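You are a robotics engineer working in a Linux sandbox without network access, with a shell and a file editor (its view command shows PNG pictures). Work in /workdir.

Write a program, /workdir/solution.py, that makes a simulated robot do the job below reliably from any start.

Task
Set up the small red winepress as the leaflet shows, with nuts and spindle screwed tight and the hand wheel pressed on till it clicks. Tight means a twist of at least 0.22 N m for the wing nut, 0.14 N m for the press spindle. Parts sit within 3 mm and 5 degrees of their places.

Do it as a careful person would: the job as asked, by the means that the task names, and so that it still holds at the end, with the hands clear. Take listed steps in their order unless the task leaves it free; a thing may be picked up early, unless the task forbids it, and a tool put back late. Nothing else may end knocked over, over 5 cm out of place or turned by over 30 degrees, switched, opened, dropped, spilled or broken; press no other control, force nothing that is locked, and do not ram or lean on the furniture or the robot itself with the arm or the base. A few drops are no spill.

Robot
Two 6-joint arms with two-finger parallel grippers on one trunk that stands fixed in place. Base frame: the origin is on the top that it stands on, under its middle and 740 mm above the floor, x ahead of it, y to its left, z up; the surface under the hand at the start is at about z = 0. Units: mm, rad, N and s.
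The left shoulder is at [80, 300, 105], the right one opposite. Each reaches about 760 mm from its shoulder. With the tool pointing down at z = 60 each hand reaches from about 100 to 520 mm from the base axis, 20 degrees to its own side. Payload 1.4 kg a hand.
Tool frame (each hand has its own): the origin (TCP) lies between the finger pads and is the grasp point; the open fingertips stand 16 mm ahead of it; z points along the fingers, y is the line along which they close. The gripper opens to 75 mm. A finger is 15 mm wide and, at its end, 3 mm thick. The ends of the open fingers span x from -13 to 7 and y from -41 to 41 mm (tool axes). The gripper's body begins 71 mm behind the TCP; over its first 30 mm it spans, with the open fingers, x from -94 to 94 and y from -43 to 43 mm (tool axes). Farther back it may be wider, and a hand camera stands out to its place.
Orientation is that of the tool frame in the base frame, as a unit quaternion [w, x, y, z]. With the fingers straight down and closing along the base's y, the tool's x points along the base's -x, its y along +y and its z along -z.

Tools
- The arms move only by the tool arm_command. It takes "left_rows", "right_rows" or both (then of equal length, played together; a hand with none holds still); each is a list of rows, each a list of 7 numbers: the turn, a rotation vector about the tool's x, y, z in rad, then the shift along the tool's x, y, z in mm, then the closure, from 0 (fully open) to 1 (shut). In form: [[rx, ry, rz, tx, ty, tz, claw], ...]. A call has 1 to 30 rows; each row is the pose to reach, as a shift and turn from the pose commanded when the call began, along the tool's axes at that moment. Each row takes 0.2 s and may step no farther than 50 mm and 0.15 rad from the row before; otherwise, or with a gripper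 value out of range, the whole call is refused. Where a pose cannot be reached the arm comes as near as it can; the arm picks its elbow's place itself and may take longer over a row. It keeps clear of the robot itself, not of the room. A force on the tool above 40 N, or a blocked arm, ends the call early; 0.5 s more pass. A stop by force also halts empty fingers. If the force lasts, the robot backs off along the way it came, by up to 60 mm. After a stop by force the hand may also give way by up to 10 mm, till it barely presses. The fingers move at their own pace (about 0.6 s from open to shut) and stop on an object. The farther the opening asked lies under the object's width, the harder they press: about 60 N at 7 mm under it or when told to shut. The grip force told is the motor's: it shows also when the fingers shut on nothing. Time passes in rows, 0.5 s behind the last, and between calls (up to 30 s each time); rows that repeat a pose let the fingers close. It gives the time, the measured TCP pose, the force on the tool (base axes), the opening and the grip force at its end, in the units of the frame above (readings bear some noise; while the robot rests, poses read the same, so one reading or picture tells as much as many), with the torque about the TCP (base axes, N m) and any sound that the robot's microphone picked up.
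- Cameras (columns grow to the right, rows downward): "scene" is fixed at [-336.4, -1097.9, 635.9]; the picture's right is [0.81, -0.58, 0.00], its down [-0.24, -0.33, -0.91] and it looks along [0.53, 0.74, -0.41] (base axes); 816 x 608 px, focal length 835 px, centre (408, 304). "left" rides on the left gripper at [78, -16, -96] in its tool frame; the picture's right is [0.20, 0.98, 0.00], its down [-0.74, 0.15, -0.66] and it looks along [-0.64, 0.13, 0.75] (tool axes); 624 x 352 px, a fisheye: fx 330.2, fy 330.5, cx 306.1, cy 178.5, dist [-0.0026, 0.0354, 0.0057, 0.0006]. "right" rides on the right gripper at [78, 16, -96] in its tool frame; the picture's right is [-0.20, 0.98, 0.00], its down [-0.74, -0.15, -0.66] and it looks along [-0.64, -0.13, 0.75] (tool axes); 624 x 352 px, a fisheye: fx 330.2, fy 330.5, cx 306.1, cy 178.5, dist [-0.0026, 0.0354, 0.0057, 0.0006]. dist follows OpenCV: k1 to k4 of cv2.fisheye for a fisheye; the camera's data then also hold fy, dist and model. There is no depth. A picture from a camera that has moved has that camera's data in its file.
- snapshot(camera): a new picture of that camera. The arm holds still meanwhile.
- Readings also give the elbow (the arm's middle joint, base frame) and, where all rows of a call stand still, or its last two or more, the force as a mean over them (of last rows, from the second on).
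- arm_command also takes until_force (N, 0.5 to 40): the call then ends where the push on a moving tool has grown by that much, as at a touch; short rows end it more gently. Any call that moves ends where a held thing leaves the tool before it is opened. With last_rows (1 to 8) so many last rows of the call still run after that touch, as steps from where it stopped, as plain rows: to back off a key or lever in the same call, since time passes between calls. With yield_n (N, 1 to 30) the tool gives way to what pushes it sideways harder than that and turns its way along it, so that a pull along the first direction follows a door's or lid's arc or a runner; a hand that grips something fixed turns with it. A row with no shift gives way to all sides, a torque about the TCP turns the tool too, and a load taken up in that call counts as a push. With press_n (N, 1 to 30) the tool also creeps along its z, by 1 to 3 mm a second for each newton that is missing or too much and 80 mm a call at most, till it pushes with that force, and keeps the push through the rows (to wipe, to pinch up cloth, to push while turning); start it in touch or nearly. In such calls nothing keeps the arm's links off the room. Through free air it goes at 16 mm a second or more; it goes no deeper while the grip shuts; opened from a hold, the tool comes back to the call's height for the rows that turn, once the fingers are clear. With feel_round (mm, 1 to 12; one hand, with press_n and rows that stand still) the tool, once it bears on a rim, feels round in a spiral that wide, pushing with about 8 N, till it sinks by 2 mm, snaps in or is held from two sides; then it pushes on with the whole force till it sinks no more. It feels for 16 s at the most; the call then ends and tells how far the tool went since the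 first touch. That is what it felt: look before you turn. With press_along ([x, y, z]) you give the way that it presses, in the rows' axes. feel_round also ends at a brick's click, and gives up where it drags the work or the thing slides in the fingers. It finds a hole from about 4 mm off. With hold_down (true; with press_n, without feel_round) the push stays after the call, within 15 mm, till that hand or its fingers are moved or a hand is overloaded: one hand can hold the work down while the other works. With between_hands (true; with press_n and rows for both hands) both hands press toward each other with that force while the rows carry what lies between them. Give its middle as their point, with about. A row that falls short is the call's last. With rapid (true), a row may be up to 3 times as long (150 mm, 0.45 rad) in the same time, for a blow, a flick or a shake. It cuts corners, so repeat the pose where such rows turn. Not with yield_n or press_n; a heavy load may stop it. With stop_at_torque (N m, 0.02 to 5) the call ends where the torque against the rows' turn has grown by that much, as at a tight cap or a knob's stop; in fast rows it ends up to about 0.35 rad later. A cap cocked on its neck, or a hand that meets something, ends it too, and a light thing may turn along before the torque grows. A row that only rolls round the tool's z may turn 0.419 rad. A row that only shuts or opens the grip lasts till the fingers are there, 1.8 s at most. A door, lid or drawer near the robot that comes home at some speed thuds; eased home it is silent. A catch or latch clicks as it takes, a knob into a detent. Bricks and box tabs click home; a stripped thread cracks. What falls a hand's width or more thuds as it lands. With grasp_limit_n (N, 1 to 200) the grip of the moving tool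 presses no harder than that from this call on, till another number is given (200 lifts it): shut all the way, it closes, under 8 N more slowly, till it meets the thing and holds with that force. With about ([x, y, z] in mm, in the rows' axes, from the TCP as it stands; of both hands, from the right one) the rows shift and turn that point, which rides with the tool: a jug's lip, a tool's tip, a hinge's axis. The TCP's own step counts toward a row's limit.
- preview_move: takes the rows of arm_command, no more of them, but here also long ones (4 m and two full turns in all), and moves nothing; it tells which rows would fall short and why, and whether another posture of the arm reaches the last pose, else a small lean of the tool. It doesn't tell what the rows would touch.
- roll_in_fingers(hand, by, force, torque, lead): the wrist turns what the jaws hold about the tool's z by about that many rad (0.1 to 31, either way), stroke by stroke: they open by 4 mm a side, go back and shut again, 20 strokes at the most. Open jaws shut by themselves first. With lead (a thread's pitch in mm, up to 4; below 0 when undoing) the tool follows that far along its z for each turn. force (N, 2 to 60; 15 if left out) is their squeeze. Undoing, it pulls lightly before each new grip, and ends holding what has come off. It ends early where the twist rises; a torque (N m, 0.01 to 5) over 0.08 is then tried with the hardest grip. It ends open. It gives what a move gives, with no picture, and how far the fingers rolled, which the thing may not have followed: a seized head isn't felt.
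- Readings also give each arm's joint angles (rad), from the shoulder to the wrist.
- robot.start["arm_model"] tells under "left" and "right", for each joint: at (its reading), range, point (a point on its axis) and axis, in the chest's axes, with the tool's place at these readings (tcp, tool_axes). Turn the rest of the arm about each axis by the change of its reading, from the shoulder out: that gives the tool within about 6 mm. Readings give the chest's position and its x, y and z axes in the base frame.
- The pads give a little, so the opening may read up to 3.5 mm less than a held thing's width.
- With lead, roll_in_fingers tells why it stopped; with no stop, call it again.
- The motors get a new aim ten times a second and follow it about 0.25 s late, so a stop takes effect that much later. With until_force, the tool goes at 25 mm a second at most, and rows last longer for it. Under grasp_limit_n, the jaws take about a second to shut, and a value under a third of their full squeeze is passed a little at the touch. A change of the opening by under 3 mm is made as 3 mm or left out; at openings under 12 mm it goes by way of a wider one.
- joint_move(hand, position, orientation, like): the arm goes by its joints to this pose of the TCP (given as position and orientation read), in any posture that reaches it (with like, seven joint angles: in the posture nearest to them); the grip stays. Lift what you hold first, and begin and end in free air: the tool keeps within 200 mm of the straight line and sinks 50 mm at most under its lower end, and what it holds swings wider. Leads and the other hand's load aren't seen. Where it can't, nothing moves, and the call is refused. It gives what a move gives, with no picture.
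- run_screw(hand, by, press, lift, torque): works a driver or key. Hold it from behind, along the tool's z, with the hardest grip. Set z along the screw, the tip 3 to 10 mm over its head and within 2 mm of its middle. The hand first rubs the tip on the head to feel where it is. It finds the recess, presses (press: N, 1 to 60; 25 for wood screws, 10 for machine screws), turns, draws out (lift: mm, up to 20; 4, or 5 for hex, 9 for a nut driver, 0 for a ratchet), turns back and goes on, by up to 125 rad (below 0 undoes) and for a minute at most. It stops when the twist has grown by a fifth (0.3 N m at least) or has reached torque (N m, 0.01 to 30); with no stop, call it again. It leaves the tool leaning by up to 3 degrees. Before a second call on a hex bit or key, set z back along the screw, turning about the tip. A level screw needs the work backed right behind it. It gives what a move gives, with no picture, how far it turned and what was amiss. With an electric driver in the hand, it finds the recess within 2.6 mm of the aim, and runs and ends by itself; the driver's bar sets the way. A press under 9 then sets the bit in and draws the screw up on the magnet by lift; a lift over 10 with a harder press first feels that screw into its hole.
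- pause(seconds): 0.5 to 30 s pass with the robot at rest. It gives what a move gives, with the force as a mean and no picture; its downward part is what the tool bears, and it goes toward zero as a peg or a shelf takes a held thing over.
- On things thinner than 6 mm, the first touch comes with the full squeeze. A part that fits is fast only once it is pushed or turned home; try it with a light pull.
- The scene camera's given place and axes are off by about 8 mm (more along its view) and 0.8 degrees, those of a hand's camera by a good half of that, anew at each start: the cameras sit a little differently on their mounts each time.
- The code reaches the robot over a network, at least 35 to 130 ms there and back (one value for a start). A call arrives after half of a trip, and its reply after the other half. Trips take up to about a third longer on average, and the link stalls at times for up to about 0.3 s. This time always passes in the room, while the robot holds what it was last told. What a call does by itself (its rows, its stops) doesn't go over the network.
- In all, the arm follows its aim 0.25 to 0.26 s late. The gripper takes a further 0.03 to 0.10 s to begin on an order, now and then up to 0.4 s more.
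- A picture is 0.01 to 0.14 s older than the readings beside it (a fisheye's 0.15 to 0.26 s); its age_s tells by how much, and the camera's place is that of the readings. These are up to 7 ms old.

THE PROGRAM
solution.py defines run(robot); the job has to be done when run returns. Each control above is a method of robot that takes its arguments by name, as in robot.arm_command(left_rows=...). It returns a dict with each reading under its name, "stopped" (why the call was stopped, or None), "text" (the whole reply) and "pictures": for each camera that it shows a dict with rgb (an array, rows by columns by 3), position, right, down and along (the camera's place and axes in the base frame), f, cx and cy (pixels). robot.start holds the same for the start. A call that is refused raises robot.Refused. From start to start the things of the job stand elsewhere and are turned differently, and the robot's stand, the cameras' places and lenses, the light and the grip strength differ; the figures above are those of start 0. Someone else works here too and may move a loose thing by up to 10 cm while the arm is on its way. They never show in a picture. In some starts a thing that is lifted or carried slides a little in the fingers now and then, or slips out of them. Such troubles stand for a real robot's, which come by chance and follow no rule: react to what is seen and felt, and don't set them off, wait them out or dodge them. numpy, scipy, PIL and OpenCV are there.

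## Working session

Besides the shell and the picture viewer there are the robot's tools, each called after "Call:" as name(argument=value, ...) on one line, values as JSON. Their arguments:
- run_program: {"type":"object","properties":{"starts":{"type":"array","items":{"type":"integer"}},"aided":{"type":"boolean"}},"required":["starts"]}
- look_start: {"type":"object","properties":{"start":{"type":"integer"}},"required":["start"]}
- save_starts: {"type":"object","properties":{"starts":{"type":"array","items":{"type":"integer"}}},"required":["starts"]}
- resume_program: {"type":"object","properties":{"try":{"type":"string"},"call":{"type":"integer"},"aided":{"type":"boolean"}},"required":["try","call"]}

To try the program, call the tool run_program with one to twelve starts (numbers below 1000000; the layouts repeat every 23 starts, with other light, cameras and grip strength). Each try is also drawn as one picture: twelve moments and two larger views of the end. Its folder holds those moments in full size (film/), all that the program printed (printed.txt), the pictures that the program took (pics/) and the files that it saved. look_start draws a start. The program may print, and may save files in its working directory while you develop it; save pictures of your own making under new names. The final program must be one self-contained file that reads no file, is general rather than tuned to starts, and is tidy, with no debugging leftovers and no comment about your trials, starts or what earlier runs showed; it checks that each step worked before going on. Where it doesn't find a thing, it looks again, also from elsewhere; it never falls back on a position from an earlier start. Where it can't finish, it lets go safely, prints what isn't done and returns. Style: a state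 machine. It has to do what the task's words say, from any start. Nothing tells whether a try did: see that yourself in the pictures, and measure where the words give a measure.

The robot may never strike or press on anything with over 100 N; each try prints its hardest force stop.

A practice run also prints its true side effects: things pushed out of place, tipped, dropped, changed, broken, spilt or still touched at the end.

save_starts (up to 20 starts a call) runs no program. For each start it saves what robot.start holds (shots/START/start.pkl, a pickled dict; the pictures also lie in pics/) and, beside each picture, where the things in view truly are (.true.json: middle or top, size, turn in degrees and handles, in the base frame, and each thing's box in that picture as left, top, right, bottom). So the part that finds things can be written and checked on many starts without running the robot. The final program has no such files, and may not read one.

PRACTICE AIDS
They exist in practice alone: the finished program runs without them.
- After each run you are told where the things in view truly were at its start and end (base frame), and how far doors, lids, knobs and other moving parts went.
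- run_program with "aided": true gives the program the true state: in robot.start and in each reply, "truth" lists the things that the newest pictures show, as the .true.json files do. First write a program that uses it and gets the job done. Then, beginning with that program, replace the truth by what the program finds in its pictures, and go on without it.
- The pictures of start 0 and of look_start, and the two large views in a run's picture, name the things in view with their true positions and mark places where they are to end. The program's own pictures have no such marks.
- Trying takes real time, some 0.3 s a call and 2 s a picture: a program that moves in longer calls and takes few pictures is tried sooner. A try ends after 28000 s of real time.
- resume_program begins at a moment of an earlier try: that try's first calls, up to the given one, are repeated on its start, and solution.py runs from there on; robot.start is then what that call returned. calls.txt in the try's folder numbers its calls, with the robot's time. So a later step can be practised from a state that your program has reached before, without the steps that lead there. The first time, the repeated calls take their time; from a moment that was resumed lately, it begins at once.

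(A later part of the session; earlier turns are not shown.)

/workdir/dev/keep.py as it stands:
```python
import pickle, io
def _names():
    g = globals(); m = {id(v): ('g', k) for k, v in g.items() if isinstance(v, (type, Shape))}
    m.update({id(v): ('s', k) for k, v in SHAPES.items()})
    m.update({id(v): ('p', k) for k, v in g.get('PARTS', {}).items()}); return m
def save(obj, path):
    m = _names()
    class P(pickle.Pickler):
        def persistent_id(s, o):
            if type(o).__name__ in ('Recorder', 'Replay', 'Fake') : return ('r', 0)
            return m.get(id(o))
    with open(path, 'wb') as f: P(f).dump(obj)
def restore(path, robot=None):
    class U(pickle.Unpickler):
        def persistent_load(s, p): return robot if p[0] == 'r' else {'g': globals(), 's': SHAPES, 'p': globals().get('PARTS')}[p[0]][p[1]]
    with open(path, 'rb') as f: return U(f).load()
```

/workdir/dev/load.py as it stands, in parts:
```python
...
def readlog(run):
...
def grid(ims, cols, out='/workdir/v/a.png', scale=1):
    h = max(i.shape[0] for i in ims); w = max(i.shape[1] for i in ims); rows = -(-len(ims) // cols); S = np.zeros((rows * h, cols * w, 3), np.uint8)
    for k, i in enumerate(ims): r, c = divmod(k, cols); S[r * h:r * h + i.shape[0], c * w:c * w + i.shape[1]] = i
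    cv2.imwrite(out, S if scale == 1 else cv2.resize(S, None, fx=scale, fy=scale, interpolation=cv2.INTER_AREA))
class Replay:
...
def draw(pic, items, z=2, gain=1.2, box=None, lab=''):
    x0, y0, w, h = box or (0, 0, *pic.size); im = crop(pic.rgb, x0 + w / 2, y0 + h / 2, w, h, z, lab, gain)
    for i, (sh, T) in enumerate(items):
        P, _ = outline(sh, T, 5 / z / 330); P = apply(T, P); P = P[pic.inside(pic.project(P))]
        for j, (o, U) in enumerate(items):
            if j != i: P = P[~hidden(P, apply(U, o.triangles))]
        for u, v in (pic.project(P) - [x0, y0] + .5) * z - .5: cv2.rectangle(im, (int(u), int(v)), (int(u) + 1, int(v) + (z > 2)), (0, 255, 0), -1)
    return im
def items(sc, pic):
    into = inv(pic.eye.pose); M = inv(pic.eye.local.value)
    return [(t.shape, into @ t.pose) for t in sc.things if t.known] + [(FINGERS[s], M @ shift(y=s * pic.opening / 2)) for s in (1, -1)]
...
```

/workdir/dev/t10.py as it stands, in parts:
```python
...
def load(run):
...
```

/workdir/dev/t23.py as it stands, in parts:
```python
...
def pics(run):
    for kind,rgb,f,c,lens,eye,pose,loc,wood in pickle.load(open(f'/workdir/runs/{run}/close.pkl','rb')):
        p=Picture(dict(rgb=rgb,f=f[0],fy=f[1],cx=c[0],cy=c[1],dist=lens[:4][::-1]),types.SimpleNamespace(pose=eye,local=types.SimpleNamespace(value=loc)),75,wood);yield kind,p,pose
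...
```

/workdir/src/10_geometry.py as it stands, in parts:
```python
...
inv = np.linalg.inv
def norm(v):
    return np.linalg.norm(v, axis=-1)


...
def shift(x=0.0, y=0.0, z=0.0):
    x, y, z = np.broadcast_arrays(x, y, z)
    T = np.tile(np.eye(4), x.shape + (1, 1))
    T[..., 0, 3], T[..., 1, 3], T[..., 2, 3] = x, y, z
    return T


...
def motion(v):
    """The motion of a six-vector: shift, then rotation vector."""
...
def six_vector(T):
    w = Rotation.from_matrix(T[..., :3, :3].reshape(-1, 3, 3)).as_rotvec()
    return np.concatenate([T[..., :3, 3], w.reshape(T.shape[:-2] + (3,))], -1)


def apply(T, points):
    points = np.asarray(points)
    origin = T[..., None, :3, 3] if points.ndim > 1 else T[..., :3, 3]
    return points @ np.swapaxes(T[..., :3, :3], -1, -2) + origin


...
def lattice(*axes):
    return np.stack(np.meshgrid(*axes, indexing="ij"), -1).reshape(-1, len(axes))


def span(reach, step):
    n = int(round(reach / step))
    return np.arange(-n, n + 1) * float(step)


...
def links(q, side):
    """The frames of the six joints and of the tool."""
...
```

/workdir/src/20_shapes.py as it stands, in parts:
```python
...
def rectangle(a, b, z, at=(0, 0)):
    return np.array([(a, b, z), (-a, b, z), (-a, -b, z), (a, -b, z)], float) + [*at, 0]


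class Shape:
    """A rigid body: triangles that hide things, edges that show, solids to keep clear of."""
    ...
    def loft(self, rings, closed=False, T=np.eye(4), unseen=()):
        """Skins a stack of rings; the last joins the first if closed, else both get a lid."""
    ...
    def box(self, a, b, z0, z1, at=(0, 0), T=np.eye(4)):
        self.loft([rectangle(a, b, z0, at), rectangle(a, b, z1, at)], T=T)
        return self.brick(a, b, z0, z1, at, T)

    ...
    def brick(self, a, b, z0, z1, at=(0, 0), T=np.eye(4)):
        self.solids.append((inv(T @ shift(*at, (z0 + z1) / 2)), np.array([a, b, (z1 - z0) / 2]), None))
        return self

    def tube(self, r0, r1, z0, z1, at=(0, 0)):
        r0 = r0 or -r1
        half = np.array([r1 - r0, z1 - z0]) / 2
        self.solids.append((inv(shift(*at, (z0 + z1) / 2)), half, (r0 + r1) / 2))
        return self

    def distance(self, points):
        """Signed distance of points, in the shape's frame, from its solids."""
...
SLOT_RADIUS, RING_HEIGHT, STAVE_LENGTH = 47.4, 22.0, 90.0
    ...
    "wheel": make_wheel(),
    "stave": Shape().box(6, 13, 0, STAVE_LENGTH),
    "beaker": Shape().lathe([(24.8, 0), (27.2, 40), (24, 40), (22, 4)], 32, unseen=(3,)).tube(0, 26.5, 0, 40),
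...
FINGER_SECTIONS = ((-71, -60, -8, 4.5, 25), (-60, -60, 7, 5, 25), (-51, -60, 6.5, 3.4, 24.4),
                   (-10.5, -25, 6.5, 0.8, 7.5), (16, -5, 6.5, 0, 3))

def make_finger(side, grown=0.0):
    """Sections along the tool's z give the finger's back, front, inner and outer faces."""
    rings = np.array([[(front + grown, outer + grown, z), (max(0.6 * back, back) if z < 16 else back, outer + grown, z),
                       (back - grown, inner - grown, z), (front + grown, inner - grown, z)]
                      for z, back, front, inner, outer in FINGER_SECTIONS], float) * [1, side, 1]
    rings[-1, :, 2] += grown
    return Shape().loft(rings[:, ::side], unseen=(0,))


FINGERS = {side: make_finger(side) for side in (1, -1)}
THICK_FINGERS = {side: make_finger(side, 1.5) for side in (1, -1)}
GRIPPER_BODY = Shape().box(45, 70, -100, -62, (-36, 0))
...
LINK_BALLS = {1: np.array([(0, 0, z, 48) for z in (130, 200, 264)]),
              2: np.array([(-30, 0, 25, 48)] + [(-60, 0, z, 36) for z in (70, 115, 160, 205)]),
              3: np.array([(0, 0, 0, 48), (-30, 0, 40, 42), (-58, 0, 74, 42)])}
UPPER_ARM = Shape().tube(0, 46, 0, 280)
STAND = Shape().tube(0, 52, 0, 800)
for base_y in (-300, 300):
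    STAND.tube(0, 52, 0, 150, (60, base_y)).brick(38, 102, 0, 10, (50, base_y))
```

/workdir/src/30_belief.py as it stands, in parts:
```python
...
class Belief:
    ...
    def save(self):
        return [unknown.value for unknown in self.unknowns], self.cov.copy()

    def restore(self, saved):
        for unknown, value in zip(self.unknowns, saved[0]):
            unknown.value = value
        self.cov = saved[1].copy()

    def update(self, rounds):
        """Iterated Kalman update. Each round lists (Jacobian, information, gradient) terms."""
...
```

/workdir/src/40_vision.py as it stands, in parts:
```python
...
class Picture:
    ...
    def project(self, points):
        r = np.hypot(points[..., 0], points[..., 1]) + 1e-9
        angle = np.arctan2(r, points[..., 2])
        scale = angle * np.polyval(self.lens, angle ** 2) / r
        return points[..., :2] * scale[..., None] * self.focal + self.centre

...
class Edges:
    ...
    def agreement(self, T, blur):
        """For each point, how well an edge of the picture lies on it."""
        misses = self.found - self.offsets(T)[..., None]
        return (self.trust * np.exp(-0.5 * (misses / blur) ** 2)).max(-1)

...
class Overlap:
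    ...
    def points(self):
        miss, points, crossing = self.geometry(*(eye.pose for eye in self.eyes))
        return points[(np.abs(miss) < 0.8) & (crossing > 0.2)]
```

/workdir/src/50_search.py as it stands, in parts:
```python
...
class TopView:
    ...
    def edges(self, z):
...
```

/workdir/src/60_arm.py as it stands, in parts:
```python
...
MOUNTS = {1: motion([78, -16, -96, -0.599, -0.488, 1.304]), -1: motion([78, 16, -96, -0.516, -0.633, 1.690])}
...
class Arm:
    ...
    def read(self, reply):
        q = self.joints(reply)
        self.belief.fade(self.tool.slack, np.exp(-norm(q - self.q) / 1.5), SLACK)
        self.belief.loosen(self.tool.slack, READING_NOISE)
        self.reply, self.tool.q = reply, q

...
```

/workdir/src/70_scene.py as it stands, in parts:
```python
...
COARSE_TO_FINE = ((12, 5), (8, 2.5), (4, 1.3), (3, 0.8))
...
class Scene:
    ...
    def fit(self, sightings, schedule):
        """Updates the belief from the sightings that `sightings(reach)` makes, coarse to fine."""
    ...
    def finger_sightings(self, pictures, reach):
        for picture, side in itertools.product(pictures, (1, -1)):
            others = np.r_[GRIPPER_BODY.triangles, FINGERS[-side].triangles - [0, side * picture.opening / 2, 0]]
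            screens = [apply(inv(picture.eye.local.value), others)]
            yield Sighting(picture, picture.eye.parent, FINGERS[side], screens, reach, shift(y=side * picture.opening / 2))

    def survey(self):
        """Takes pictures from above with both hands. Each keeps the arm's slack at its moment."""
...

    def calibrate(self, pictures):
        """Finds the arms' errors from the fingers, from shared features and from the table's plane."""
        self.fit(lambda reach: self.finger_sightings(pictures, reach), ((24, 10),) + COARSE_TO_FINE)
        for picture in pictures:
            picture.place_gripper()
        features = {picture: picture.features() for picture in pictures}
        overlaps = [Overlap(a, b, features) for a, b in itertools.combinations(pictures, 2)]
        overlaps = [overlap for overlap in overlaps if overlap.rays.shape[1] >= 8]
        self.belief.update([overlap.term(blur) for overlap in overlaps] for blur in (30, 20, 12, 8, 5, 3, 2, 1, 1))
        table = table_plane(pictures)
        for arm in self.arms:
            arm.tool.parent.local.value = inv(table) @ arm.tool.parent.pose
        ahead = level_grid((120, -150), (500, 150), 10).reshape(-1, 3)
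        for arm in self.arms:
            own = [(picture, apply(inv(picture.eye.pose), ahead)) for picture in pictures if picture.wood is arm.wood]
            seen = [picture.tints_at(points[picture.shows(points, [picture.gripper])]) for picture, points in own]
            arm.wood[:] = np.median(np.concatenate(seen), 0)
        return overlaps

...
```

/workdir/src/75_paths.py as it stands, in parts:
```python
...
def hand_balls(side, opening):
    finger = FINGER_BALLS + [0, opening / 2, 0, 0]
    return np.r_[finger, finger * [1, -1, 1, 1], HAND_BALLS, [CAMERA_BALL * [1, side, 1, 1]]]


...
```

View /workdir/start0/pics/000_scene.png

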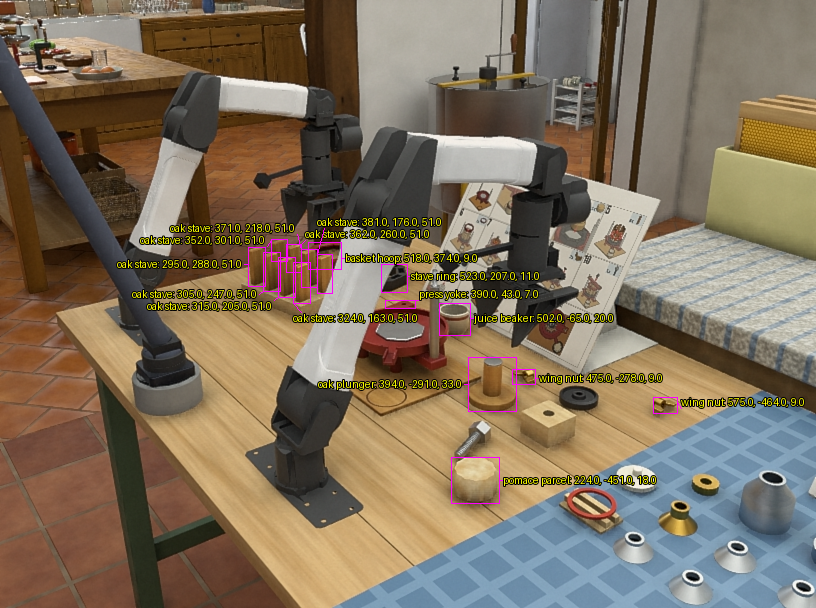

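```bash
cd /workdir && cat dev/sum.py dev/u5.py dev/case.py dev/u3.py dev/u4.py dev/load.py dev/t17.py; ls runs cases; python3 dev/sum.py 015_start21 | head -40
```

```text
import sys,re
for run in sys.argv[1:]:
    print('==',run); cur=''
    for l in open(f'/workdir/runs/{run}/dev.txt'):
        n=l.split(']')[0][1:]; l=l.split('] ',1)[1].rstrip()
        if l.startswith(' plan'):
            if cur: print(cur)
            w=l.split(); cur=f'[{n}] {w[1]} {w[2][0]} c{w[4]} w{w[6]} p{w[8]}'+(' SPOT' if w[10]=='True' else '')+(f' a{w[-1][:-3]}' if w[1]=='stave' else '')+' '
        elif 'try_seat' in l: cur+='+' if 'True' in l else '-'
        elif 'sits' in l: cur+=' sits '+l.split('sits ')[1].split(')')[0]+')'
        elif 'TROUBLE' in l: cur+=f' !![{n}]'+l[8:60]+' '
        elif l.startswith(('SEARCH','DRAG','SET_DOWN','TIGHTEN','CLICK')): cur+=' '+l.split()[0]
    print(cur)
exec(open('/workdir/dev/case.py').read())
for run in sys.argv[1:]:
  for n in cases(run):
    c=case(run,n); s,thing,arm=c.sc,c.thing,c.arm
    if run=='015_start2' and n>220: break
    picture, eye = arm.snapshot(), arm.eye.pose[:3, 3]
    near = [o for o in s.parts() if o is thing or norm(o.middle - eye) < 200 + o.shape.radius]
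    before=s.belief.save(); out=[]
    for scale,pose in [(0.1,None),(1,None)]+[(0.3,c.instead)]*(c.instead is not None):
        s.belief.restore(before)
        if pose is not None: thing.local.value = thing.local.value @ inv(thing.pose) @ pose
        thing.loosen(scale*c.doubt,c.frame)
        s.fit(lambda reach: s.sightings([picture], near, reach), COARSE_TO_FINE)
        out.append((s.support(picture,thing) or 0,thing.local.value,angle_between(thing.pose[:3,2],UP)/DEG))
    best=max(range(len(out)),key=lambda k:out[k][0]-0.03*(k==1))
    if best==1:
        t=true_of(c); ref=out[-1] if len(out)==3 else out[0]
        print(run[9:],n,c.who[:6],thing.kind,' '.join(f'{o[0]:.2f}' for o in out),'d',fmt(inv(ref[1])@out[1][1]),f'tilt {ref[2]:.1f} {out[1][2]:.1f} true',t and t['tilt'])
exec(open('/workdir/dev/load.py').read())
import functools,os
@functools.cache
def snaps(run):
    out={};n=-1;T=None
    with open(f'/workdir/runs/{run}/log.pkl','rb') as f:
        while True:
            try: name,k,r=pickle.load(f)
            except Exception: return out
            n+=1
            if name=='snapshot': out[n]=r
class Fake:
    def __init__(s,r): s.r=r
    def snapshot(s,camera):
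        return {**s.r,'pictures':{c:{**p,'rgb':cv2.imdecode(p['rgb'],1)} for c,p in s.r['pictures'].items()}}
def case(run,n):
    r=snaps(run)[n]; job,ai,thing,doubt,frame,instead,who=restore(f'/workdir/cases/{run}/{n:04d}.pkl',Fake(r))
    return types.SimpleNamespace(job=job,sc=job.scene,arm=job.scene.arms[ai],thing=thing,doubt=doubt,frame=frame,instead=instead,who=who,truth=r.get('truth') or [],n=n,run=run)
def cases(run): return [int(f[-8:-4]) for f in sorted(glob.glob(f'/workdir/cases/{run}/*.pkl'))]
def fmt(T):
    v = six_vector(T) if np.ndim(T) == 2 else T
    return '(' + ' '.join(f'{x:.1f}' for x in v[:3]) + ' | ' + ' '.join(f'{x/DEG:.1f}' for x in v[3:]) + ')'
def true_of(c):
    L=[t for t in c.truth if c.thing.kind in t['name'].split()[-1]]
    return min(L,key=lambda t:norm(np.array(t['centre'])-c.thing.middle)) if L else None
exec(open('/workdir/dev/load.py').read())
D=[1,1,1,57.3,57.3,57.3]
def show(sc,tag):
    for a in sc.arms:
        sd=np.sqrt(np.diag(sc.belief.cov))
        print(tag,a.hand[0],'base',six_vector(a.tool.parent.pose)*D,'off',a.tool.errors.value[:6]/DEG,'flex',a.tool.errors.value[6:]*1000, 'mount',six_vector(inv(MOUNTS[a.side])@a.eye.local.value)*D)
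        if tag=='end': print('     sd',sd[a.tool.parent.local.at]*D,sd[a.tool.errors.at][:6]/DEG,sd[a.tool.errors.at][6:]*1000,sd[a.eye.local.at]*D)
for run in sys.argv[1:]:
    r=Replay(run); sc=Scene(r)
    pics=sc.survey()
    sc.fit(lambda reach: sc.finger_sightings(pics, reach), ((24, 10),) + COARSE_TO_FINE); show(sc,'fing')
    print('finger sup',np.array([s.edges.agreement(s.pose,.9).mean() for s in sc.finger_sightings(pics,3)]).reshape(2,-1,2).mean(1))
    r=Replay(run); sc=Scene(r); pics=sc.survey(); sc.calibrate(pics); show(sc,'end')
    print('finger sup',np.array([s.edges.agreement(s.pose,.9).mean() for s in sc.finger_sightings(pics,3)]).reshape(2,-1,2).mean(1))
    print(np.array([p.eye.parent.slack.value/SLACK for p in pics[:9]]).T.round(1))
    grid([draw(p,items(sc,p),2,box=(130,100,360,250)) for p in (pics[0],pics[1],pics[9],pics[10])],2)
# replays a run with ITS OWN program and dumps every examine case
import sys,os,pickle,glob
RUN=sys.argv[1]
src=open(f'/workdir/runs/{RUN}/solution.py').read() if os.path.exists(f'/workdir/runs/{RUN}/solution.py') else open('/workdir/solution.py').read()
exec(compile(src.split('import pickle, time, os, sys')[0],'sol','exec'))
L=open('/workdir/dev/load.py').read().split('\n'); exec('\n'.join(L[:1]+L[2:]))
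r=Replay(RUN); job=Job(r); os.makedirs(f'/workdir/cases/{RUN}',exist_ok=True)
ex=Scene.examine
def e(s,arm,thing,doubt,frame=None,instead=None):
    rep=[a.reply for a in s.arms]
    for a in s.arms: a.reply={k:v for k,v in a.reply.items() if k not in('pictures','truth')}
    save((job,s.arms.index(arm),thing,doubt,frame,instead,sys._getframe(1).f_code.co_name),f'/workdir/cases/{RUN}/{r.n+1:04d}.pkl')
    return ex(s,arm,thing,doubt,frame,instead)
Scene.examine=e
try: job.run()
except Replay.End as x: print('end',x)
print(RUN,r.n)
import glob, pickle, sys, time
for _f in sorted(glob.glob('/workdir/src/*.py')): exec(compile(open(_f).read(), _f, 'exec'))
np.set_printoptions(precision=2, suppress=True, linewidth=200)
def readlog(run):
    run = '/workdir/runs/' + run
    with open(run + '/log.pkl', 'rb') as f:
        while True:
            try: n, k, r = pickle.load(f)
            except Exception: return
            if isinstance(r, dict):
                for p in (r.get('pictures') or {}).values(): p['rgb'] = cv2.imdecode(p['rgb'], 1)
            yield n, k, r
def crop(im, cx, cy, w, h, z, lab='', gain=1.0):
    M = np.float32([[z, 0, -(cx - w / 2) * z + (z - 1) / 2], [0, z, -(cy - h / 2) * z + (z - 1) / 2]])
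    o = cv2.warpAffine(im, M, (int(w * z), int(h * z)), flags=cv2.INTER_CUBIC)
    if gain != 1: o = (255 * (o / 255.) ** (1 / gain)).astype(np.uint8)
    o = np.ascontiguousarray(o[..., ::-1]); cv2.putText(o, str(lab), (3, 16), 0, .55, (0, 255, 255), 2); return o
def grid(ims, cols, out='/workdir/v/a.png', scale=1):
    h = max(i.shape[0] for i in ims); w = max(i.shape[1] for i in ims); rows = -(-len(ims) // cols); S = np.zeros((rows * h, cols * w, 3), np.uint8)
    for k, i in enumerate(ims): r, c = divmod(k, cols); S[r * h:r * h + i.shape[0], c * w:c * w + i.shape[1]] = i
    cv2.imwrite(out, S if scale == 1 else cv2.resize(S, None, fx=scale, fy=scale, interpolation=cv2.INTER_AREA))
class Replay:
    class Refused(Exception): pass
    class End(BaseException): pass
    def __init__(s, run, stop=1e9):
        s.it = readlog(run); s.start = next(s.it)[2]; s.truth = {}; s.n = 0; s.stop = stop; s.note(s.start)
    def note(s, r):
        for t in r.get('truth') or []: s.truth[(t['name'].split()[-1], *t['centre'][:2])] = t
    def __getattr__(s, name):
        if name.startswith('__'): raise AttributeError(name)
        def call(**k):
            s.n += 1
            n, k0, r = next(s.it, (None,) * 3)
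            if n != name or s.n > s.stop: raise s.End(f'call {s.n}: {name} vs {n}')
            if isinstance(r, str): raise s.Refused(r)
            s.note(r); return r
        return call
def draw(pic, items, z=2, gain=1.2, box=None, lab=''):
    x0, y0, w, h = box or (0, 0, *pic.size); im = crop(pic.rgb, x0 + w / 2, y0 + h / 2, w, h, z, lab, gain)
    for i, (sh, T) in enumerate(items):
        P, _ = outline(sh, T, 5 / z / 330); P = apply(T, P); P = P[pic.inside(pic.project(P))]
        for j, (o, U) in enumerate(items):
            if j != i: P = P[~hidden(P, apply(U, o.triangles))]
        for u, v in (pic.project(P) - [x0, y0] + .5) * z - .5: cv2.rectangle(im, (int(u), int(v)), (int(u) + 1, int(v) + (z > 2)), (0, 255, 0), -1)
    return im
def items(sc, pic):
    into = inv(pic.eye.pose); M = inv(pic.eye.local.value)
    return [(t.shape, into @ t.pose) for t in sc.things if t.known] + [(FINGERS[s], M @ shift(y=s * pic.opening / 2)) for s in (1, -1)]
exec(open('/workdir/dev/keep.py').read())
exec(open('/workdir/dev/load.py').read())
_loc=Scene.locate;_G=Guess.__init__;ALL=[]
def gi(s,*a): _G(s,*a);ALL.append(s)
Guess.__init__=gi
def loc(s,t,top,rests):
    ALL.clear();r=_loc(s,t,top,rests);s.top=top
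    L=sorted(ALL,key=lambda g:-g.merit);LOG.append(f"{t.kind[:4]} {L[0].merit:.2f}/{max([g.merit for g in L if norm(g.middle-L[0].middle)>25]+[-1]):.2f}"+('' if r else ' MISSING'));return r
Scene.locate=loc
for run in sys.argv[1:]:
    LOG=[];r=Replay(run);sc=Scene(r);t0=time.time();sc.take_stock();top=sc.top;del sc.top
    print(run,f'{time.time()-t0:.0f}s',', '.join(LOG))
    tot=np.zeros(top.grid.shape[:2]+(4,),np.float32)+1e-3
    for p,w,c,wt in top.layers(0): tot[w]+=np.dstack([c*wt[...,None]**3,wt**3])
    im=np.uint8((tot[...,:3]/tot[...,3:]).clip(0,255));im[np.abs(sc.bench.inset(top.grid))<1.2]=(255,0,255);im=im[::-1,::-1,::-1].copy()
    px=lambda P:(int((AREA[1,1]-P[1])/2),int((AREA[1,0]-P[0])/2))
    for t in sc.things:
        if t.known:
            for a,b in apply(t.pose,t.shape.ends.reshape(-1,3)).reshape(-1,2,3): cv2.line(im,px(a),px(b),(0,200,0),1)
    cv2.imwrite(f'/tmp/top_{run}.png',im); save(sc,f'/workdir/v/{run}.scene')
cases:
015_start0
015_start2
015_start21
015_start6

runs:
002_start1
004_start1
005_start1
006_start10
006_start3
007_start0
007_start13
007_start2
007_start21
007_start6
008_start1
008_start10
008_start13
008_start14
008_start21
008_start40
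009_start1
009_start21
009_start40
010_start21
011_start21
012_start21
013_start21
014_start10
014_start15
014_start2
014_start21
014_start40
014_start6
015_start0
015_start2
015_start21
015_start6
== 015_start21
[46] beaker r c1.1 w53 p-15 + sits (-0.5 0.7 -0.8 | 0.4 0.8 0.1)
[68] ring r c2.2 w18.6 p20 + sits (-0.1 0.3 0.1 | 0.1 0.1 -0.1)
[91] parcel r c2.6 w58 p10 + sits (0.6 0.3 0.2 | 0.5 -0.5 1.2)
[114] stave r c3.1 w12 p45 a-90 + sits (0.7 1.1 -0.9 | 1.6 -0.5 -0.3)
[139] stave r c1.3 w26 p30 a0 ------------ !![237]INSERT the stave doesn't go into its seat ------------ !![328]INSERT the stave doesn't go into its seat  SET_DOWN
[336] stave r c1.3 w26 p25 a0 ------+ sits (0.4 0.5 -0.6 | -0.2 -1.1 -0.2)
[405] stave l c1.8 w12 p35 a45 -+ sits (0.3 0.9 -0.3 | -0.6 -0.3 1.2)
[438] stave l c0.6 w26 p10 SPOT a-45  SET_DOWN
[455] stave r c1.7 w12 p25 a-45 ---+ sits (0.1 -1.1 -0.1 | 0.5 -0.1 0.0)
[503] stave l c2.8 w12 p45 a90 + sits (0.4 -1.1 -1.2 | -1.4 -0.5 -0.2)
[527] stave l c0.6 w26 p10 SPOT a135  SET_DOWN
[545] stave r c1.5 w12 p25 a135 -+ sits (0.5 0.6 -0.7 | -0.4 -0.3 0.2)
[576] stave l c2.5 w12 p35 a180 + sits (1.7 0.1 -0.1 | 1.0 -0.3 5.1)
[600] stave r c3.7 w26 p45 a-135 -+ sits (2.2 0.6 -1.6 | -0.2 -0.9 -0.9)
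[634] hoop l c2.8 w15 p35 + sits (-0.7 0.7 -0.2 | 0.3 -0.0 0.3)
[657] plunger r c1.2 w27.4 p25 -+ sits (1.3 -0.6 2.2 | 0.1 -0.3 0.3)
[687] yoke r c2.9 w27.8 p30 + sits (1.2 -0.1 -0.0 | -0.7 0.1 0.3)
[710] nut r c1.5 w36.8 p70 + !![737]CHECK the nut is 3.5 mm beside its seat, 8.7 mm abov  sits (0.6 -3.4 8.7 | 0.0 0.3 -90.2)
[737] nut r c2.1 w36.8 p35 -+ sits (-0.5 0.6 8.3 | 0.3 -1.0 -89.8) TIGHTEN
[924] nut r c0.7 w36.8 p100 SPOT  SET_DOWN
[948] nut l c1.3 w36.8 p70  !![970]INSERT the left arm stopped short: stopped in row 6   SET_DOWN !![973]SET_DOWN the left arm stopped short: stopped in row   SEARCH
```

```bash
cd /workdir && export OMP_NUM_THREADS=1 OPENBLAS_NUM_THREADS=1 && cat > dev/w1.py <<'E'
exec(open('/workdir/dev/load.py').read())
D=[1,1,1,57.3,57.3,57.3]
for run in ['014_start10','014_start15','014_start2','014_start40','015_start0','015_start6']:
    st=next(readlog(run))[2]
    for h,s in (('left',1),('right',-1)):
        p=st['pictures'][h]; w,x,y,z=st[h+'_orientation']; T=np.eye(4); T[:3,:3]=Rotation.from_quat([x,y,z,w]).as_matrix(); T[:3,3]=st[h+'_position']
        C=np.eye(4); C[:3,:3]=np.c_[p['right'],p['down'],p['along']]; C[:3,3]=p['position']
        print(run,h,six_vector(inv(MOUNTS[s])@inv(T)@C)*D,end=' ')
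    print()
for run in ['015_start0','015_start2','015_start6','015_start21']:
    for n,(name,k,r) in enumerate(readlog(run)):
        if isinstance(r,dict) and (r.get('stopped') or any('reach' in x for x in r)) : print(run,n,r.get('stopped'),{x:r[x] for x in r if 'reach' in x})
E
python3 dev/w1.py | cut -c1-330; cat dev/t18.py
```

```text
014_start10 left [-0.46  0.73 -0.18 -0.04  0.04 -0.08] 014_start10 right [ 0.49 -0.17  0.05 -0.04  0.01 -0.07] 
014_start15 left [-0.33  0.9   0.4   0.07  0.03 -0.06] 014_start15 right [ 0.5   0.12  0.54  0.16 -0.06 -0.06] 
014_start2 left [0.   1.   0.4  0.03 0.04 0.03] 014_start2 right [ 0.3  -0.14  0.41  0.08 -0.05 -0.04] 
014_start40 left [-1.    0.1  -0.13 -0.    0.07  0.11] 014_start40 right [-0.03  0.12  0.32  0.19 -0.02 -0.01] 
015_start0 left [-0.1   0.65  0.4  -0.06  0.04 -0.01] 015_start0 right [ 0.27 -0.09  0.48  0.06  0.06  0.06] 
015_start6 left [0.4  0.73 0.32 0.03 0.02 0.01] 015_start6 right [-0.04 -0.66  0.31 -0.04  0.03  0.03] 
015_start2 351 stopped in row 4 (left hand): the force on the tool passed its limit at 47 N (the readings are from after the stop); the commanded pose is now the measured one {}
015_start6 128 None {'right hand out of reach, approached as far as the arm can': "row 26 (row 26: the arm would meet the robot's body; short by 4.0 mm and 0.0 rad)"}
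015_start6 132 None {'right hand out of reach, approached as far as the arm can': "row 6 (row 6: the arm would meet the robot's body; short by 3.0 mm and 0.0 rad)"}
015_start6 138 None {'right hand out of reach, approached as far as the arm can': "row 2 (row 2: the arm would meet the robot's body; short by 6.0 mm and 0.0 rad)"}
015_start6 142 None {'right hand out of reach, approached as far as the arm can': "row 6 (row 6: the arm would meet the robot's body; short by 3.0 mm and 0.0 rad)"}
015_start6 148 None {'right hand out of reach, approached as far as the arm can': "row 2 (row 2: the arm would meet the robot's body; short by 5.0 mm and 0.0 rad)"}
015_start21 917 stopped in row 15 (right hand): the torque grew by the amount asked; the commanded pose is now the measured one {}
015_start21 970 stopped in row 6 (left hand): the held thing left the tool; the commanded pose is now the measured one {}
015_start21 973 stopped in row 18 (left hand): the force on the tool passed its limit at 76 N (the readings are from after the stop); the commanded pose is now the measured one {}
exec(open('/workdir/dev/load.py').read())
for run in sys.argv[1:]:
    sc=restore(f'/workdir/v/{run}.scene');pil=[Hand(sc,a) for a in sc.arms];pl=Planner(sc,pil);out=[];t0=time.time()
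    for kind,part in PARTS.items():
        seats=list(part.seats)
        while seats:
            things=[t for t in sc.all(kind) if not t.seated];seat=seats.pop(pl.hardest(things[0],seats))
            for it in range(4):
                t1=time.time();p=pl.plan(things,seat)
                if p is None:
                    t=things[0];d=pl.drag(t);out.append(f'{kind[:4]} NONE(end {len(pl.endings(things[0],seat))})'+(f' drag {d[0].arm.hand[0]} {norm(d[2]):.0f} p{np.arccos(-d[1][2,2])/DEG:.0f}' if d else ' NODRAG'))
                    if not d: break
                    t.put(shift(*d[2])@t.pose,ON_TABLE);continue
                t=p.thing;out.append(f'{kind[:2]} {p.hand.arm.hand[0]}{p.hold.pitch/DEG:.0f}{"w" if p.hold.width==26 else ""} {p.cost:.1f}'+('' if p.spot is None else '>>')+(f' ({time.time()-t1:.0f}s)' if time.time()-t1>5 else ''))
                if p.spot is None: break
                t.put(p.spot,ON_TABLE)
            b=sc.one(part.base)
            if kind in THREADS:
                t.put(b.pose@seat@shift(z=part.course[-1,2]),ON_TABLE,b);w=pl.window(t);out.append(f'WIN {w[0].arm.hand[0]} p{np.arccos(-w[1][0][2,2])/DEG:.0f} {(w[3]-w[2])/DEG:.0f}')
            t.put(b.pose@seat,ON_TABLE,b);t.seated=True
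    h,T=pl.thumb(t);web=apply(t.pose,WEB_TOP*UP);q=h.arm.tool.joints_for(shift(*web)@T);bend=-jacobian(h.arm.tool.frames(q),web)[...,2]/STIFFNESS
    out.append(f'THUMB {h.arm.hand[0]} p{np.arccos(-T[2,2])/DEG:.0f} az{heading(T[:,2])/DEG:.0f} F{(CLICK_FORCES*(joint_room(q+CLICK_FORCES[:,None]*bend)>0.01)).max()} {bend*30}')
    print(run,f'{time.time()-t0:.0f}s',sc.press.pose[:2,3],', '.join(out),flush=True)
```

```bash
cd /workdir && export OMP_NUM_THREADS=1 OPENBLAS_NUM_THREADS=1 && cat > dev/w2.py <<'E'
exec(open('/workdir/dev/load.py').read())
for n,(name,k,r) in enumerate(readlog('015_start6')):
    if n in (126,128,132,138):
        q=np.array(r['right_joint angles'])[[0,1,3,4,5,6]]; q=(q-[0,0,0,0,np.pi/2,0])*[1,1,1,1,1,1]
        fr=np.array(links(q,-1)); print(n,q,r['right_position'],r['right_opening'])
        for lk,b in [(6,hand_balls(-1,r['right_opening'])),(3,LINK_BALLS[3]),(2,LINK_BALLS[2])]:
            P=apply(fr[lk],b[:,:3]); d=STAND.distance(P)-b[:,3]; u=UPPER_ARM.distance(apply(inv(fr[1]),P))-b[:,3]
            print('  ',lk,'stand',d.min().round(1),b[d.argmin()],P[d.argmin()],'upper',u.min().round(1),b[u.argmin()],apply(inv(fr[1]),P)[u.argmin()])
    if n>140: break
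E
python3 dev/w2.py; ls v/*.scene
```

```text
v/008_start1.scene
v/008_start10.scene
v/008_start13.scene
v/008_start14.scene
v/008_start21.scene
v/008_start40.scene
v/014_start15.scene
v/014_start2.scene
v/014_start21.scene
v/014_start6.sceneTraceback (most recent call last):
  File "/workdir/dev/w2.py", line 4, in <module>
    q=np.array(r['right_joint angles'])[[0,1,3,4,5,6]]; q=(q-[0,0,0,0,np.pi/2,0])*[1,1,1,1,1,1]
               ~^^^^^^^^^^^^^^^^^^^^^^
KeyError: 'right_joint angles'
```

```bash
cd /workdir && export OMP_NUM_THREADS=1 OPENBLAS_NUM_THREADS=1 && sed -i 's/if n in (126,128,132,138):/if n in (128,132,138):/' dev/w2.py && python3 dev/w2.py
```

```text
128 [ 0.25 -0.58  2.41  1.24  0.05  0.79] [164.1, -249.5, 76.7] 73.5
   6 stand 9.0 [  5.64 -61.75 -61.     2.03] [ 122.98 -297.8   136.06] upper 4.2 [  6.5  -61.15 -51.     1.7 ] [ 46.73 -12.91  -5.38]
   3 stand 128.9 [-30   0  40  42] [ 215.6  -260.27  281.95] upper 113.7 [ 0  0  0 48] [207.75   0.   120.94]
   2 stand 148.1 [-60   0 205  36] [ 146.55 -277.9   330.29] upper -55.0 [-30   0  25  48] [ 39.03   0.   265.28]
132 [ 0.25 -0.58  2.41  1.24  0.05  0.79] [163.7, -250.0, 76.7] 73.5
   6 stand 8.7 [  5.64 -61.75 -61.     2.03] [ 122.69 -297.89  136.64] upper 3.6 [  6.5  -61.15 -51.     1.7 ] [ 46.76 -13.02  -4.6 ]
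   3 stand 129.2 [-30   0  40  42] [ 215.84 -260.04  282.11] upper 114.0 [ 0  0  0 48] [208.04   0.   121.36]
   2 stand 148.5 [-60   0 205  36] [ 146.95 -277.7   330.57] upper -55.0 [-30   0  25  48] [ 39.03   0.   265.36]
138 [ 0.24 -0.57  2.42  1.22  0.05  0.78] [165.2, -250.9, 73.6] 73.5
   6 stand 9.9 [  5.64 -61.75 -61.     2.03] [ 123.91 -298.53  133.14] upper 4.7 [  5.64 -61.75 -61.     2.03] [ 50.87 -13.95   0.62]
   3 stand 127.1 [-30   0  40  42] [ 216.63 -261.17  279.  ] upper 112.3 [ 0  0  0 48] [206.31   0.   118.87]
   2 stand 145.9 [-60   0 205  36] [ 147.59 -278.29  327.87] upper -55.0 [-30   0  25  48] [ 39.04   0.   264.89]
```

```bash
cd /workdir && export OMP_NUM_THREADS=1 OPENBLAS_NUM_THREADS=1 && cp -r src /tmp/src_015 && python3 - <<'E'
import re
def sub(f,a,b,n=1):
    s=open(f).read(); assert s.count(a)>=1,(f,a); open(f,'w').write(s.replace(a,b,n))
sub('src/20_shapes.py','''    "stave": Shape().box(6, 13, 0, STAVE_LENGTH),''','''    "stave": Shape().loft([rectangle(2, 9, 0), rectangle(6, 13, 4.4), rectangle(6, 13, STAVE_LENGTH)])
                    .brick(6, 13, 0, STAVE_LENGTH),''')
sub('src/20_shapes.py','UPPER_ARM = Shape().tube(0, 46, 0, 280)','UPPER_ARM = Shape().tube(0, 57, -40, 280)')
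sub('src/20_shapes.py','STAND.tube(0, 52, 0, 150, (60, base_y))','STAND.tube(0, 58, 0, 150, (60, base_y))')
sub('src/70_scene.py','''    def calibrate(self, pictures):
        """Finds the arms' errors from the fingers, from shared features and from the table's plane."""
        self.fit(lambda reach: self.finger_sightings(pictures, reach), ((24, 10),) + COARSE_TO_FINE)
''','''    def find_mount(self, arm, pictures):
        """Tries the camera all round its given place, and keeps the place from which the fingers fit best."""
        seen = list(self.finger_sightings([picture for picture in pictures if picture.wood is arm.wood], 30))
        moves = shift(*lattice(span(8, 1), span(8, 1), span(12, 2)).T)
        scores = sum(sighting.edges.agreement(inv(moves) @ sighting.pose, 2).sum(1) for sighting in seen)
        arm.eye.local.value = arm.eye.local.value @ moves[scores.argmax()]

    def calibrate(self, pictures):
        """Finds the arms' errors from the fingers, from shared features and from the table's plane."""
        for arm in self.arms:
            self.find_mount(arm, pictures)
        self.fit(lambda reach: self.finger_sightings(pictures, reach), COARSE_TO_FINE[1:])
''')
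E
cat > dev/w3.py <<'E'
exec(open('/workdir/dev/load.py').read())
D=[1,1,1,57.3,57.3,57.3]
for run in sys.argv[1:]:
    r=Replay(run); sc=Scene(r); pics=sc.survey(); s0=sc.belief.save()
    for mode in (0,1):
        sc.belief.restore(s0); t=time.time()
        if mode:
            for a in sc.arms: sc.find_mount(a,pics)
            pre=[six_vector(inv(MOUNTS[a.side])@a.eye.local.value)[:3] for a in sc.arms]
        sc.fit(lambda reach: sc.finger_sightings(pics, reach), COARSE_TO_FINE[1:] if mode else ((24, 10),) + COARSE_TO_FINE)
        sup=np.array([s.edges.agreement(s.pose,.9).mean() for s in sc.finger_sightings(pics,3)]).reshape(2,-1).mean(1)
        print(run,mode,*[f'{six_vector(inv(MOUNTS[a.side])@a.eye.local.value)*D} {sup[k]:.2f}' for k,a in enumerate(sc.arms)],*(pre if mode else []),f'{time.time()-t:.0f}s')
E
python3 dev/w3.py 014_start10 014_start15 014_start2 014_start21 014_start40 014_start6 015_start0 015_start6
```

```text
014_start10 0 [-4.02 -0.09  5.16 -0.83  0.34 -0.53] 0.55 [-2.34 -3.78 -2.58 -0.27 -0.4   0.02] 0.57 2s
014_start10 1 [-3.95 -0.05  5.12 -0.81  0.31 -0.49] 0.55 [-2.45 -3.07 -3.74 -0.03 -0.33  0.03] 0.61 [-3.  1.  4.] [-3. -3. -4.] 4s
014_start15 0 [ 4.59 -1.46  1.15 -0.5   0.87 -0.4 ] 0.50 [ 2.49 -0.87  5.79 -0.05 -0.56 -0.11] 0.55 2s
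014_start15 1 [ 4.76 -0.07 -1.69 -0.13  0.8  -0.43] 0.56 [ 2.33 -0.18  4.44  0.16 -0.43 -0.13] 0.57 [ 7.  1. -4.] [2. 0. 2.] 4s
014_start2 0 [ 0.96 -3.69 -0.52 -0.32  0.35 -0.36] 0.56 [-1.97 -3.38  2.69 -0.03 -0.1   0.16] 0.54 2s
014_start2 1 [ 1.06 -2.94 -1.76 -0.07  0.28 -0.38] 0.60 [-2.09 -2.76  1.53  0.17 -0.03  0.18] 0.60 [ 2. -3. -2.] [-2. -3.  2.] 4s
014_start21 0 [-1.74 -1.73 -1.5  -0.33  0.48 -0.05] 0.56 [-0.02 -4.39 -2.68 -0.31 -0.69  0.53] 0.58 2s
014_start21 1 [-1.75 -1.72 -1.51 -0.33  0.48 -0.05] 0.56 [-0.04 -4.4  -2.7  -0.32 -0.68  0.53] 0.58 [-1. -1. -2.] [-2. -4. -4.] 4s
014_start40 0 [-1.05  2.9  -4.11  0.04  0.6  -0.  ] 0.56 [-1.06 -3.44  2.16  0.07 -0.27  0.04] 0.55 2s
014_start40 1 [-0.81  3.63 -5.45  0.25  0.46  0.03] 0.60 [-1.07 -3.46  2.15  0.06 -0.26  0.04] 0.55 [-0.  4. -8.] [-2. -4.  2.] 4s
014_start6 0 [ 0.57 -1.05 -2.51 -1.51  1.61 -0.21] 0.37 [-5.89  1.71 -5.2  -0.49  0.02  0.3 ] 0.53 2s
014_start6 1 [ 2.69  1.91 -8.54 -0.62  0.57  0.01] 0.57 [-5.99  2.5  -6.6  -0.28  0.05  0.28] 0.59 [  4.   3. -10.] [-6.  3. -8.] 4s
015_start0 0 [ 3.38 -3.25  5.4  -0.52  0.44 -0.77] 0.50 [-0.96 -2.08  2.66 -0.12 -0.53  0.35] 0.55 2s
015_start0 1 [ 3.54 -2.06  2.78 -0.2   0.36 -0.79] 0.56 [-0.95 -2.09  2.66 -0.14 -0.54  0.35] 0.55 [ 5. -1.  0.] [-2. -2.  2.] 4s
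015_start6 0 [ 0.64 -1.16 -2.6  -1.58  1.57 -0.2 ] 0.36 [-5.88  1.69 -5.23 -0.5   0.02  0.3 ] 0.53 2s
015_start6 1 [ 2.68  1.9  -8.51 -0.62  0.58 -0.  ] 0.57 [-6.01  2.49 -6.63 -0.29  0.05  0.27] 0.59 [  4.   3. -10.] [-6.  3. -8.] 4s
```

```bash
cd /workdir && export OMP_NUM_THREADS=1 OPENBLAS_NUM_THREADS=1 && cat > dev/w4.py <<'E'
exec(open('/workdir/dev/load.py').read())
r=Replay('014_start2'); sc=Scene(r); pics=sc.survey()
for a in sc.arms: sc.find_mount(a,pics)
sc.fit(lambda reach: sc.finger_sightings(pics, reach), COARSE_TO_FINE[1:])
grid([draw(p,items(sc,p),3,gain=1.9,box=(130,110,400,242)) for p in (pics[0],pics[1])],1)
E
python3 dev/w4.py
```

```text
(no output)
```

View /workdir/v/a.png

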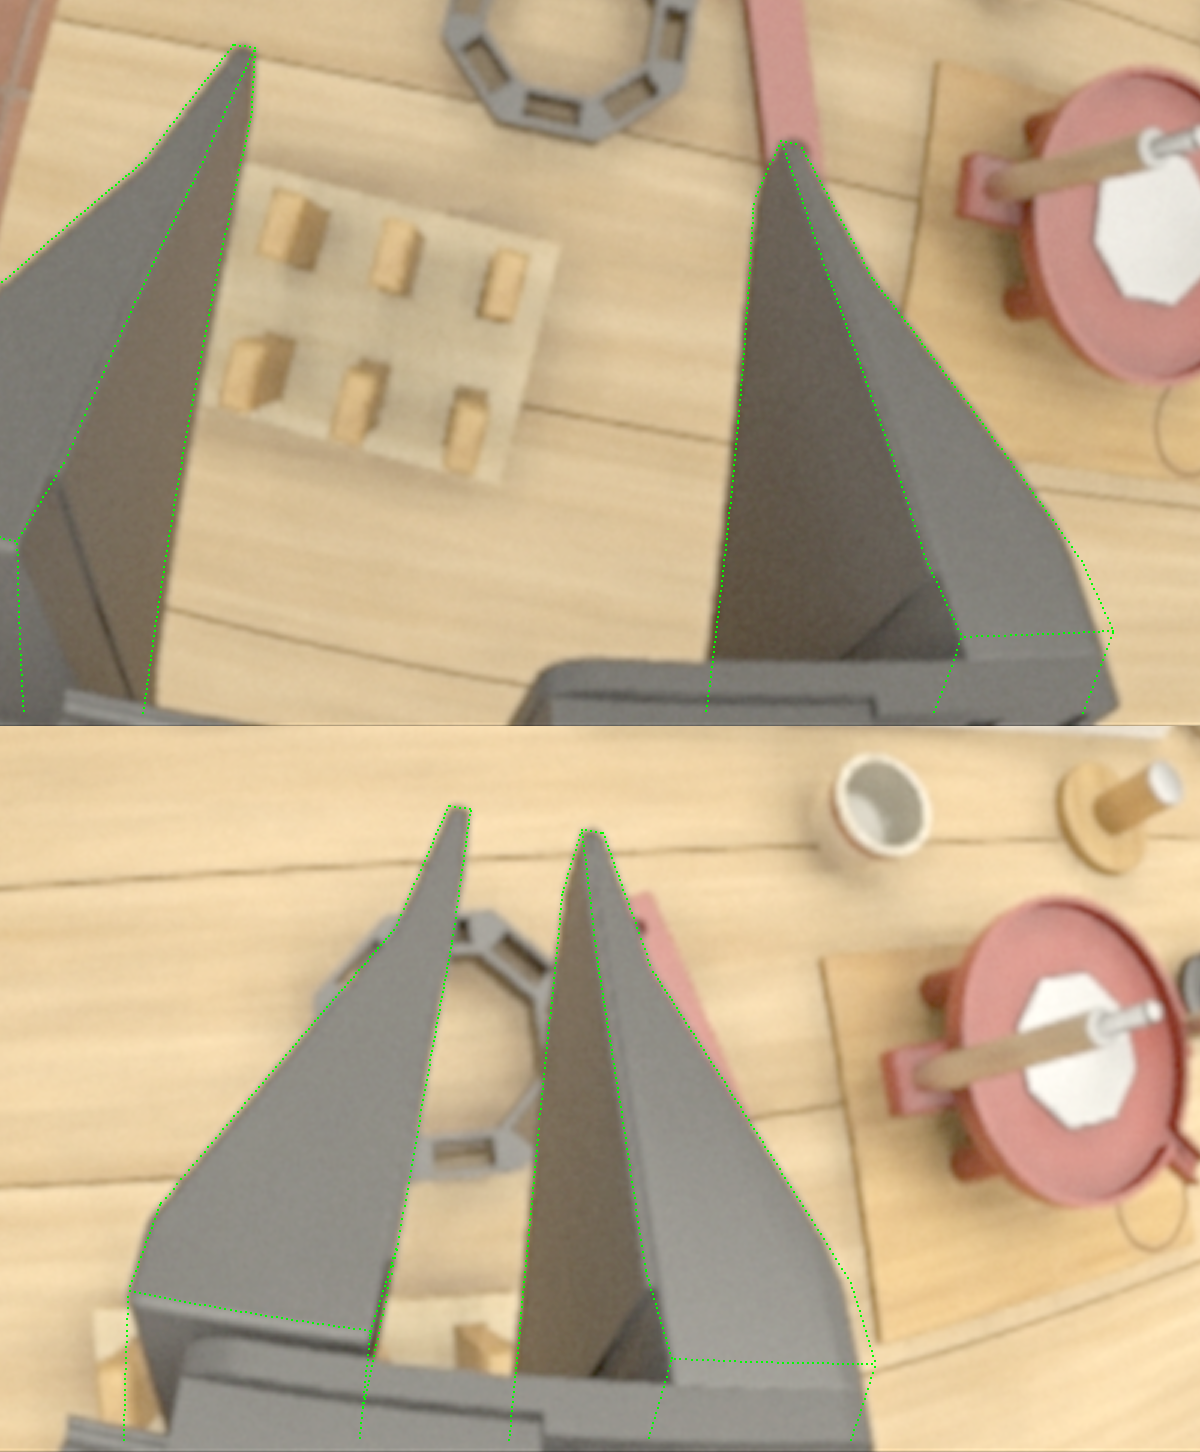

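```bash
cd /workdir && export OMP_NUM_THREADS=1 OPENBLAS_NUM_THREADS=1 && python3 - <<'E'
def sub(f,a,b,n=1):
    s=open(f).read(); assert s.count(a)>=1,(f,a); open(f,'w').write(s.replace(a,b,n))
sub('src/20_shapes.py','def make_finger(side, grown=0.0):','def make_finger(side, sections, grown=0.0):')
sub('src/20_shapes.py','for z, back, front, inner, outer in FINGER_SECTIONS], float)','for z, back, front, inner, outer in sections], float)')
sub('src/20_shapes.py','FINGERS = {side: make_finger(side) for side in (1, -1)}','FINGERS = {side: make_finger(side, FINGER_SECTIONS[2:]) for side in (1, -1)}')
sub('src/20_shapes.py','make_finger(side, 1.5)','make_finger(side, FINGER_SECTIONS, 1.5)')
sub('src/70_scene.py','FINGERS[-side].triangles - [0','THICK_FINGERS[-side].triangles - [0')
E
cat > dev/w5.py <<'E'
exec(open('/workdir/dev/load.py').read())
from scipy.optimize import least_squares
D=np.array([1,1,1,57.3,57.3,57.3])
S0=np.array(FINGER_SECTIONS[2:],float)
free=[(0,1),(0,2),(0,3),(0,4),(1,0),(1,1),(1,3),(1,4),(2,1),(2,3),(2,4)]
data=[]
for run in '014_start10 014_start15 014_start2 014_start21 014_start40 014_start6 015_start0'.split():
    r=Replay(run); sc=Scene(r); pics=sc.survey()
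    for a in sc.arms: sc.find_mount(a,pics)
    data.append((sc,[p for k,p in enumerate(pics) if k%9 in (0,1,2,3,5,7)],sc.belief.save()))
def shapes(p):
    S=S0.copy()
    for (i,j),v in zip(free,p): S[i,j]+=v
    return S,{s:make_finger(s,S) for s in (1,-1)}
p=np.zeros(len(free))
for it in range(3):
    FINGERS.update(shapes(p)[1]); obs=[]; M=[]
    for sc,pics,st in data:
        sc.belief.restore(st); sc.fit(lambda reach: sc.finger_sightings(pics, reach), COARSE_TO_FINE[1:])
        for a in sc.arms:
            M.append((a.side,a.eye.local.value)); sup=[]
            for k,s in enumerate(sc.finger_sightings([q for q in pics if q.wood is a.wood],3)):
                e=s.edges; side=(1,-1)[k%2]; E=FINGERS[side].ends; d=E[:,1]-E[:,0]
                t=(((e.points[:,None]-E[:,0])*d).sum(-1)/((d*d).sum(-1)+1e-9)).clip(0,1); idx=norm(E[:,0]+t[...,None]*d-e.points[:,None]).argmin(1); t=t[np.arange(len(idx)),idx]
                w=e.trust*np.exp(-.5*(e.found/1.2)**2); b=w.argmax(1); ar=np.arange(len(b))
                obs.append((len(M)-1,side,s,idx,t,e.found[ar,b],e.trust[ar,b]*(w[ar,b]>.05))); sup.append(e.agreement(s.pose,.9).mean())
            M[-1]+=(np.mean(sup),)
    A=np.array([six_vector(inv(MOUNTS[s])@m)*D for s,m,_ in M]); print(it,'left',A[::2].mean(0),A[::2].std(0),'\n  right',A[1::2].mean(0),A[1::2].std(0),'sup',np.mean([m[2] for m in M]).round(3))
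    def res(x):
        sh=shapes(x[:len(free)])[1]; out=[x[:len(free)]/3]; dm=x[len(free):].reshape(-1,6)/D; Ms=[m[1]@motion(d) for m,d in zip(M,dm)]
        for m,T in zip(M,Ms): out.append(six_vector(inv(MOUNTS[m[0]])@T)/[3,3,5,.006,.006,.006])
        for k,side,s,idx,t,f,w in obs:
            E=sh[side].ends[idx]; P=E[:,0]+t[:,None]*(E[:,1]-E[:,0]); r=((s.picture.project(apply(inv(Ms[k])@s.offset,P))-s.edges.uv)*s.edges.across).sum(1)-f
            out.append(np.arcsinh(r/.4)*.4*w/1.5)
        return np.concatenate(out)
    x=least_squares(res,np.r_[p,np.zeros(6*len(M))],diff_step=None,max_nfev=5).x; p=x[:len(free)]; print(shapes(p)[0])
E
time python3 dev/w5.py
```

```text
0 left [ 1.15  0.61 -3.5  -0.12  0.28 -0.2 ] [2.9  2.48 4.75 0.24 0.19 0.29] 
  right [-1.93 -1.   -2.65  0.14 -0.08  0.08] [2.24 2.05 3.62 0.18 0.18 0.2 ] sup 0.696
[[-51.   -64.41   6.53   3.33  24.33]
 [-10.53 -28.57   6.5    0.76   7.56]
 [ 16.    -4.88   6.5   -0.12   2.91]]
1 left [ 1.46  0.2  -2.21 -0.13  0.12 -0.14] [2.85 2.46 4.72 0.26 0.2  0.29] 
  right [-2.26 -1.44 -1.36  0.11  0.09  0.01] [2.2  2.   3.58 0.19 0.17 0.2 ] sup 0.809
[[-51.   -64.73   6.49   3.33  24.4 ]
 [-10.51 -28.81   6.5    0.77   7.57]
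 [ 16.    -5.08   6.5   -0.15   2.92]]
2 left [ 1.47  0.13 -2.06 -0.13  0.11 -0.13] [2.85 2.45 4.73 0.25 0.2  0.29] 
  right [-2.27 -1.51 -1.22  0.11  0.1   0.  ] [2.2  2.   3.58 0.19 0.17 0.2 ] sup 0.809
[[-51.   -64.8    6.48   3.34  24.41]
 [-10.53 -28.83   6.5    0.77   7.59]
 [ 16.    -5.14   6.5   -0.15   2.92]]
real	0m56.170s
user	0m53.620s
sys	0m1.569s
```

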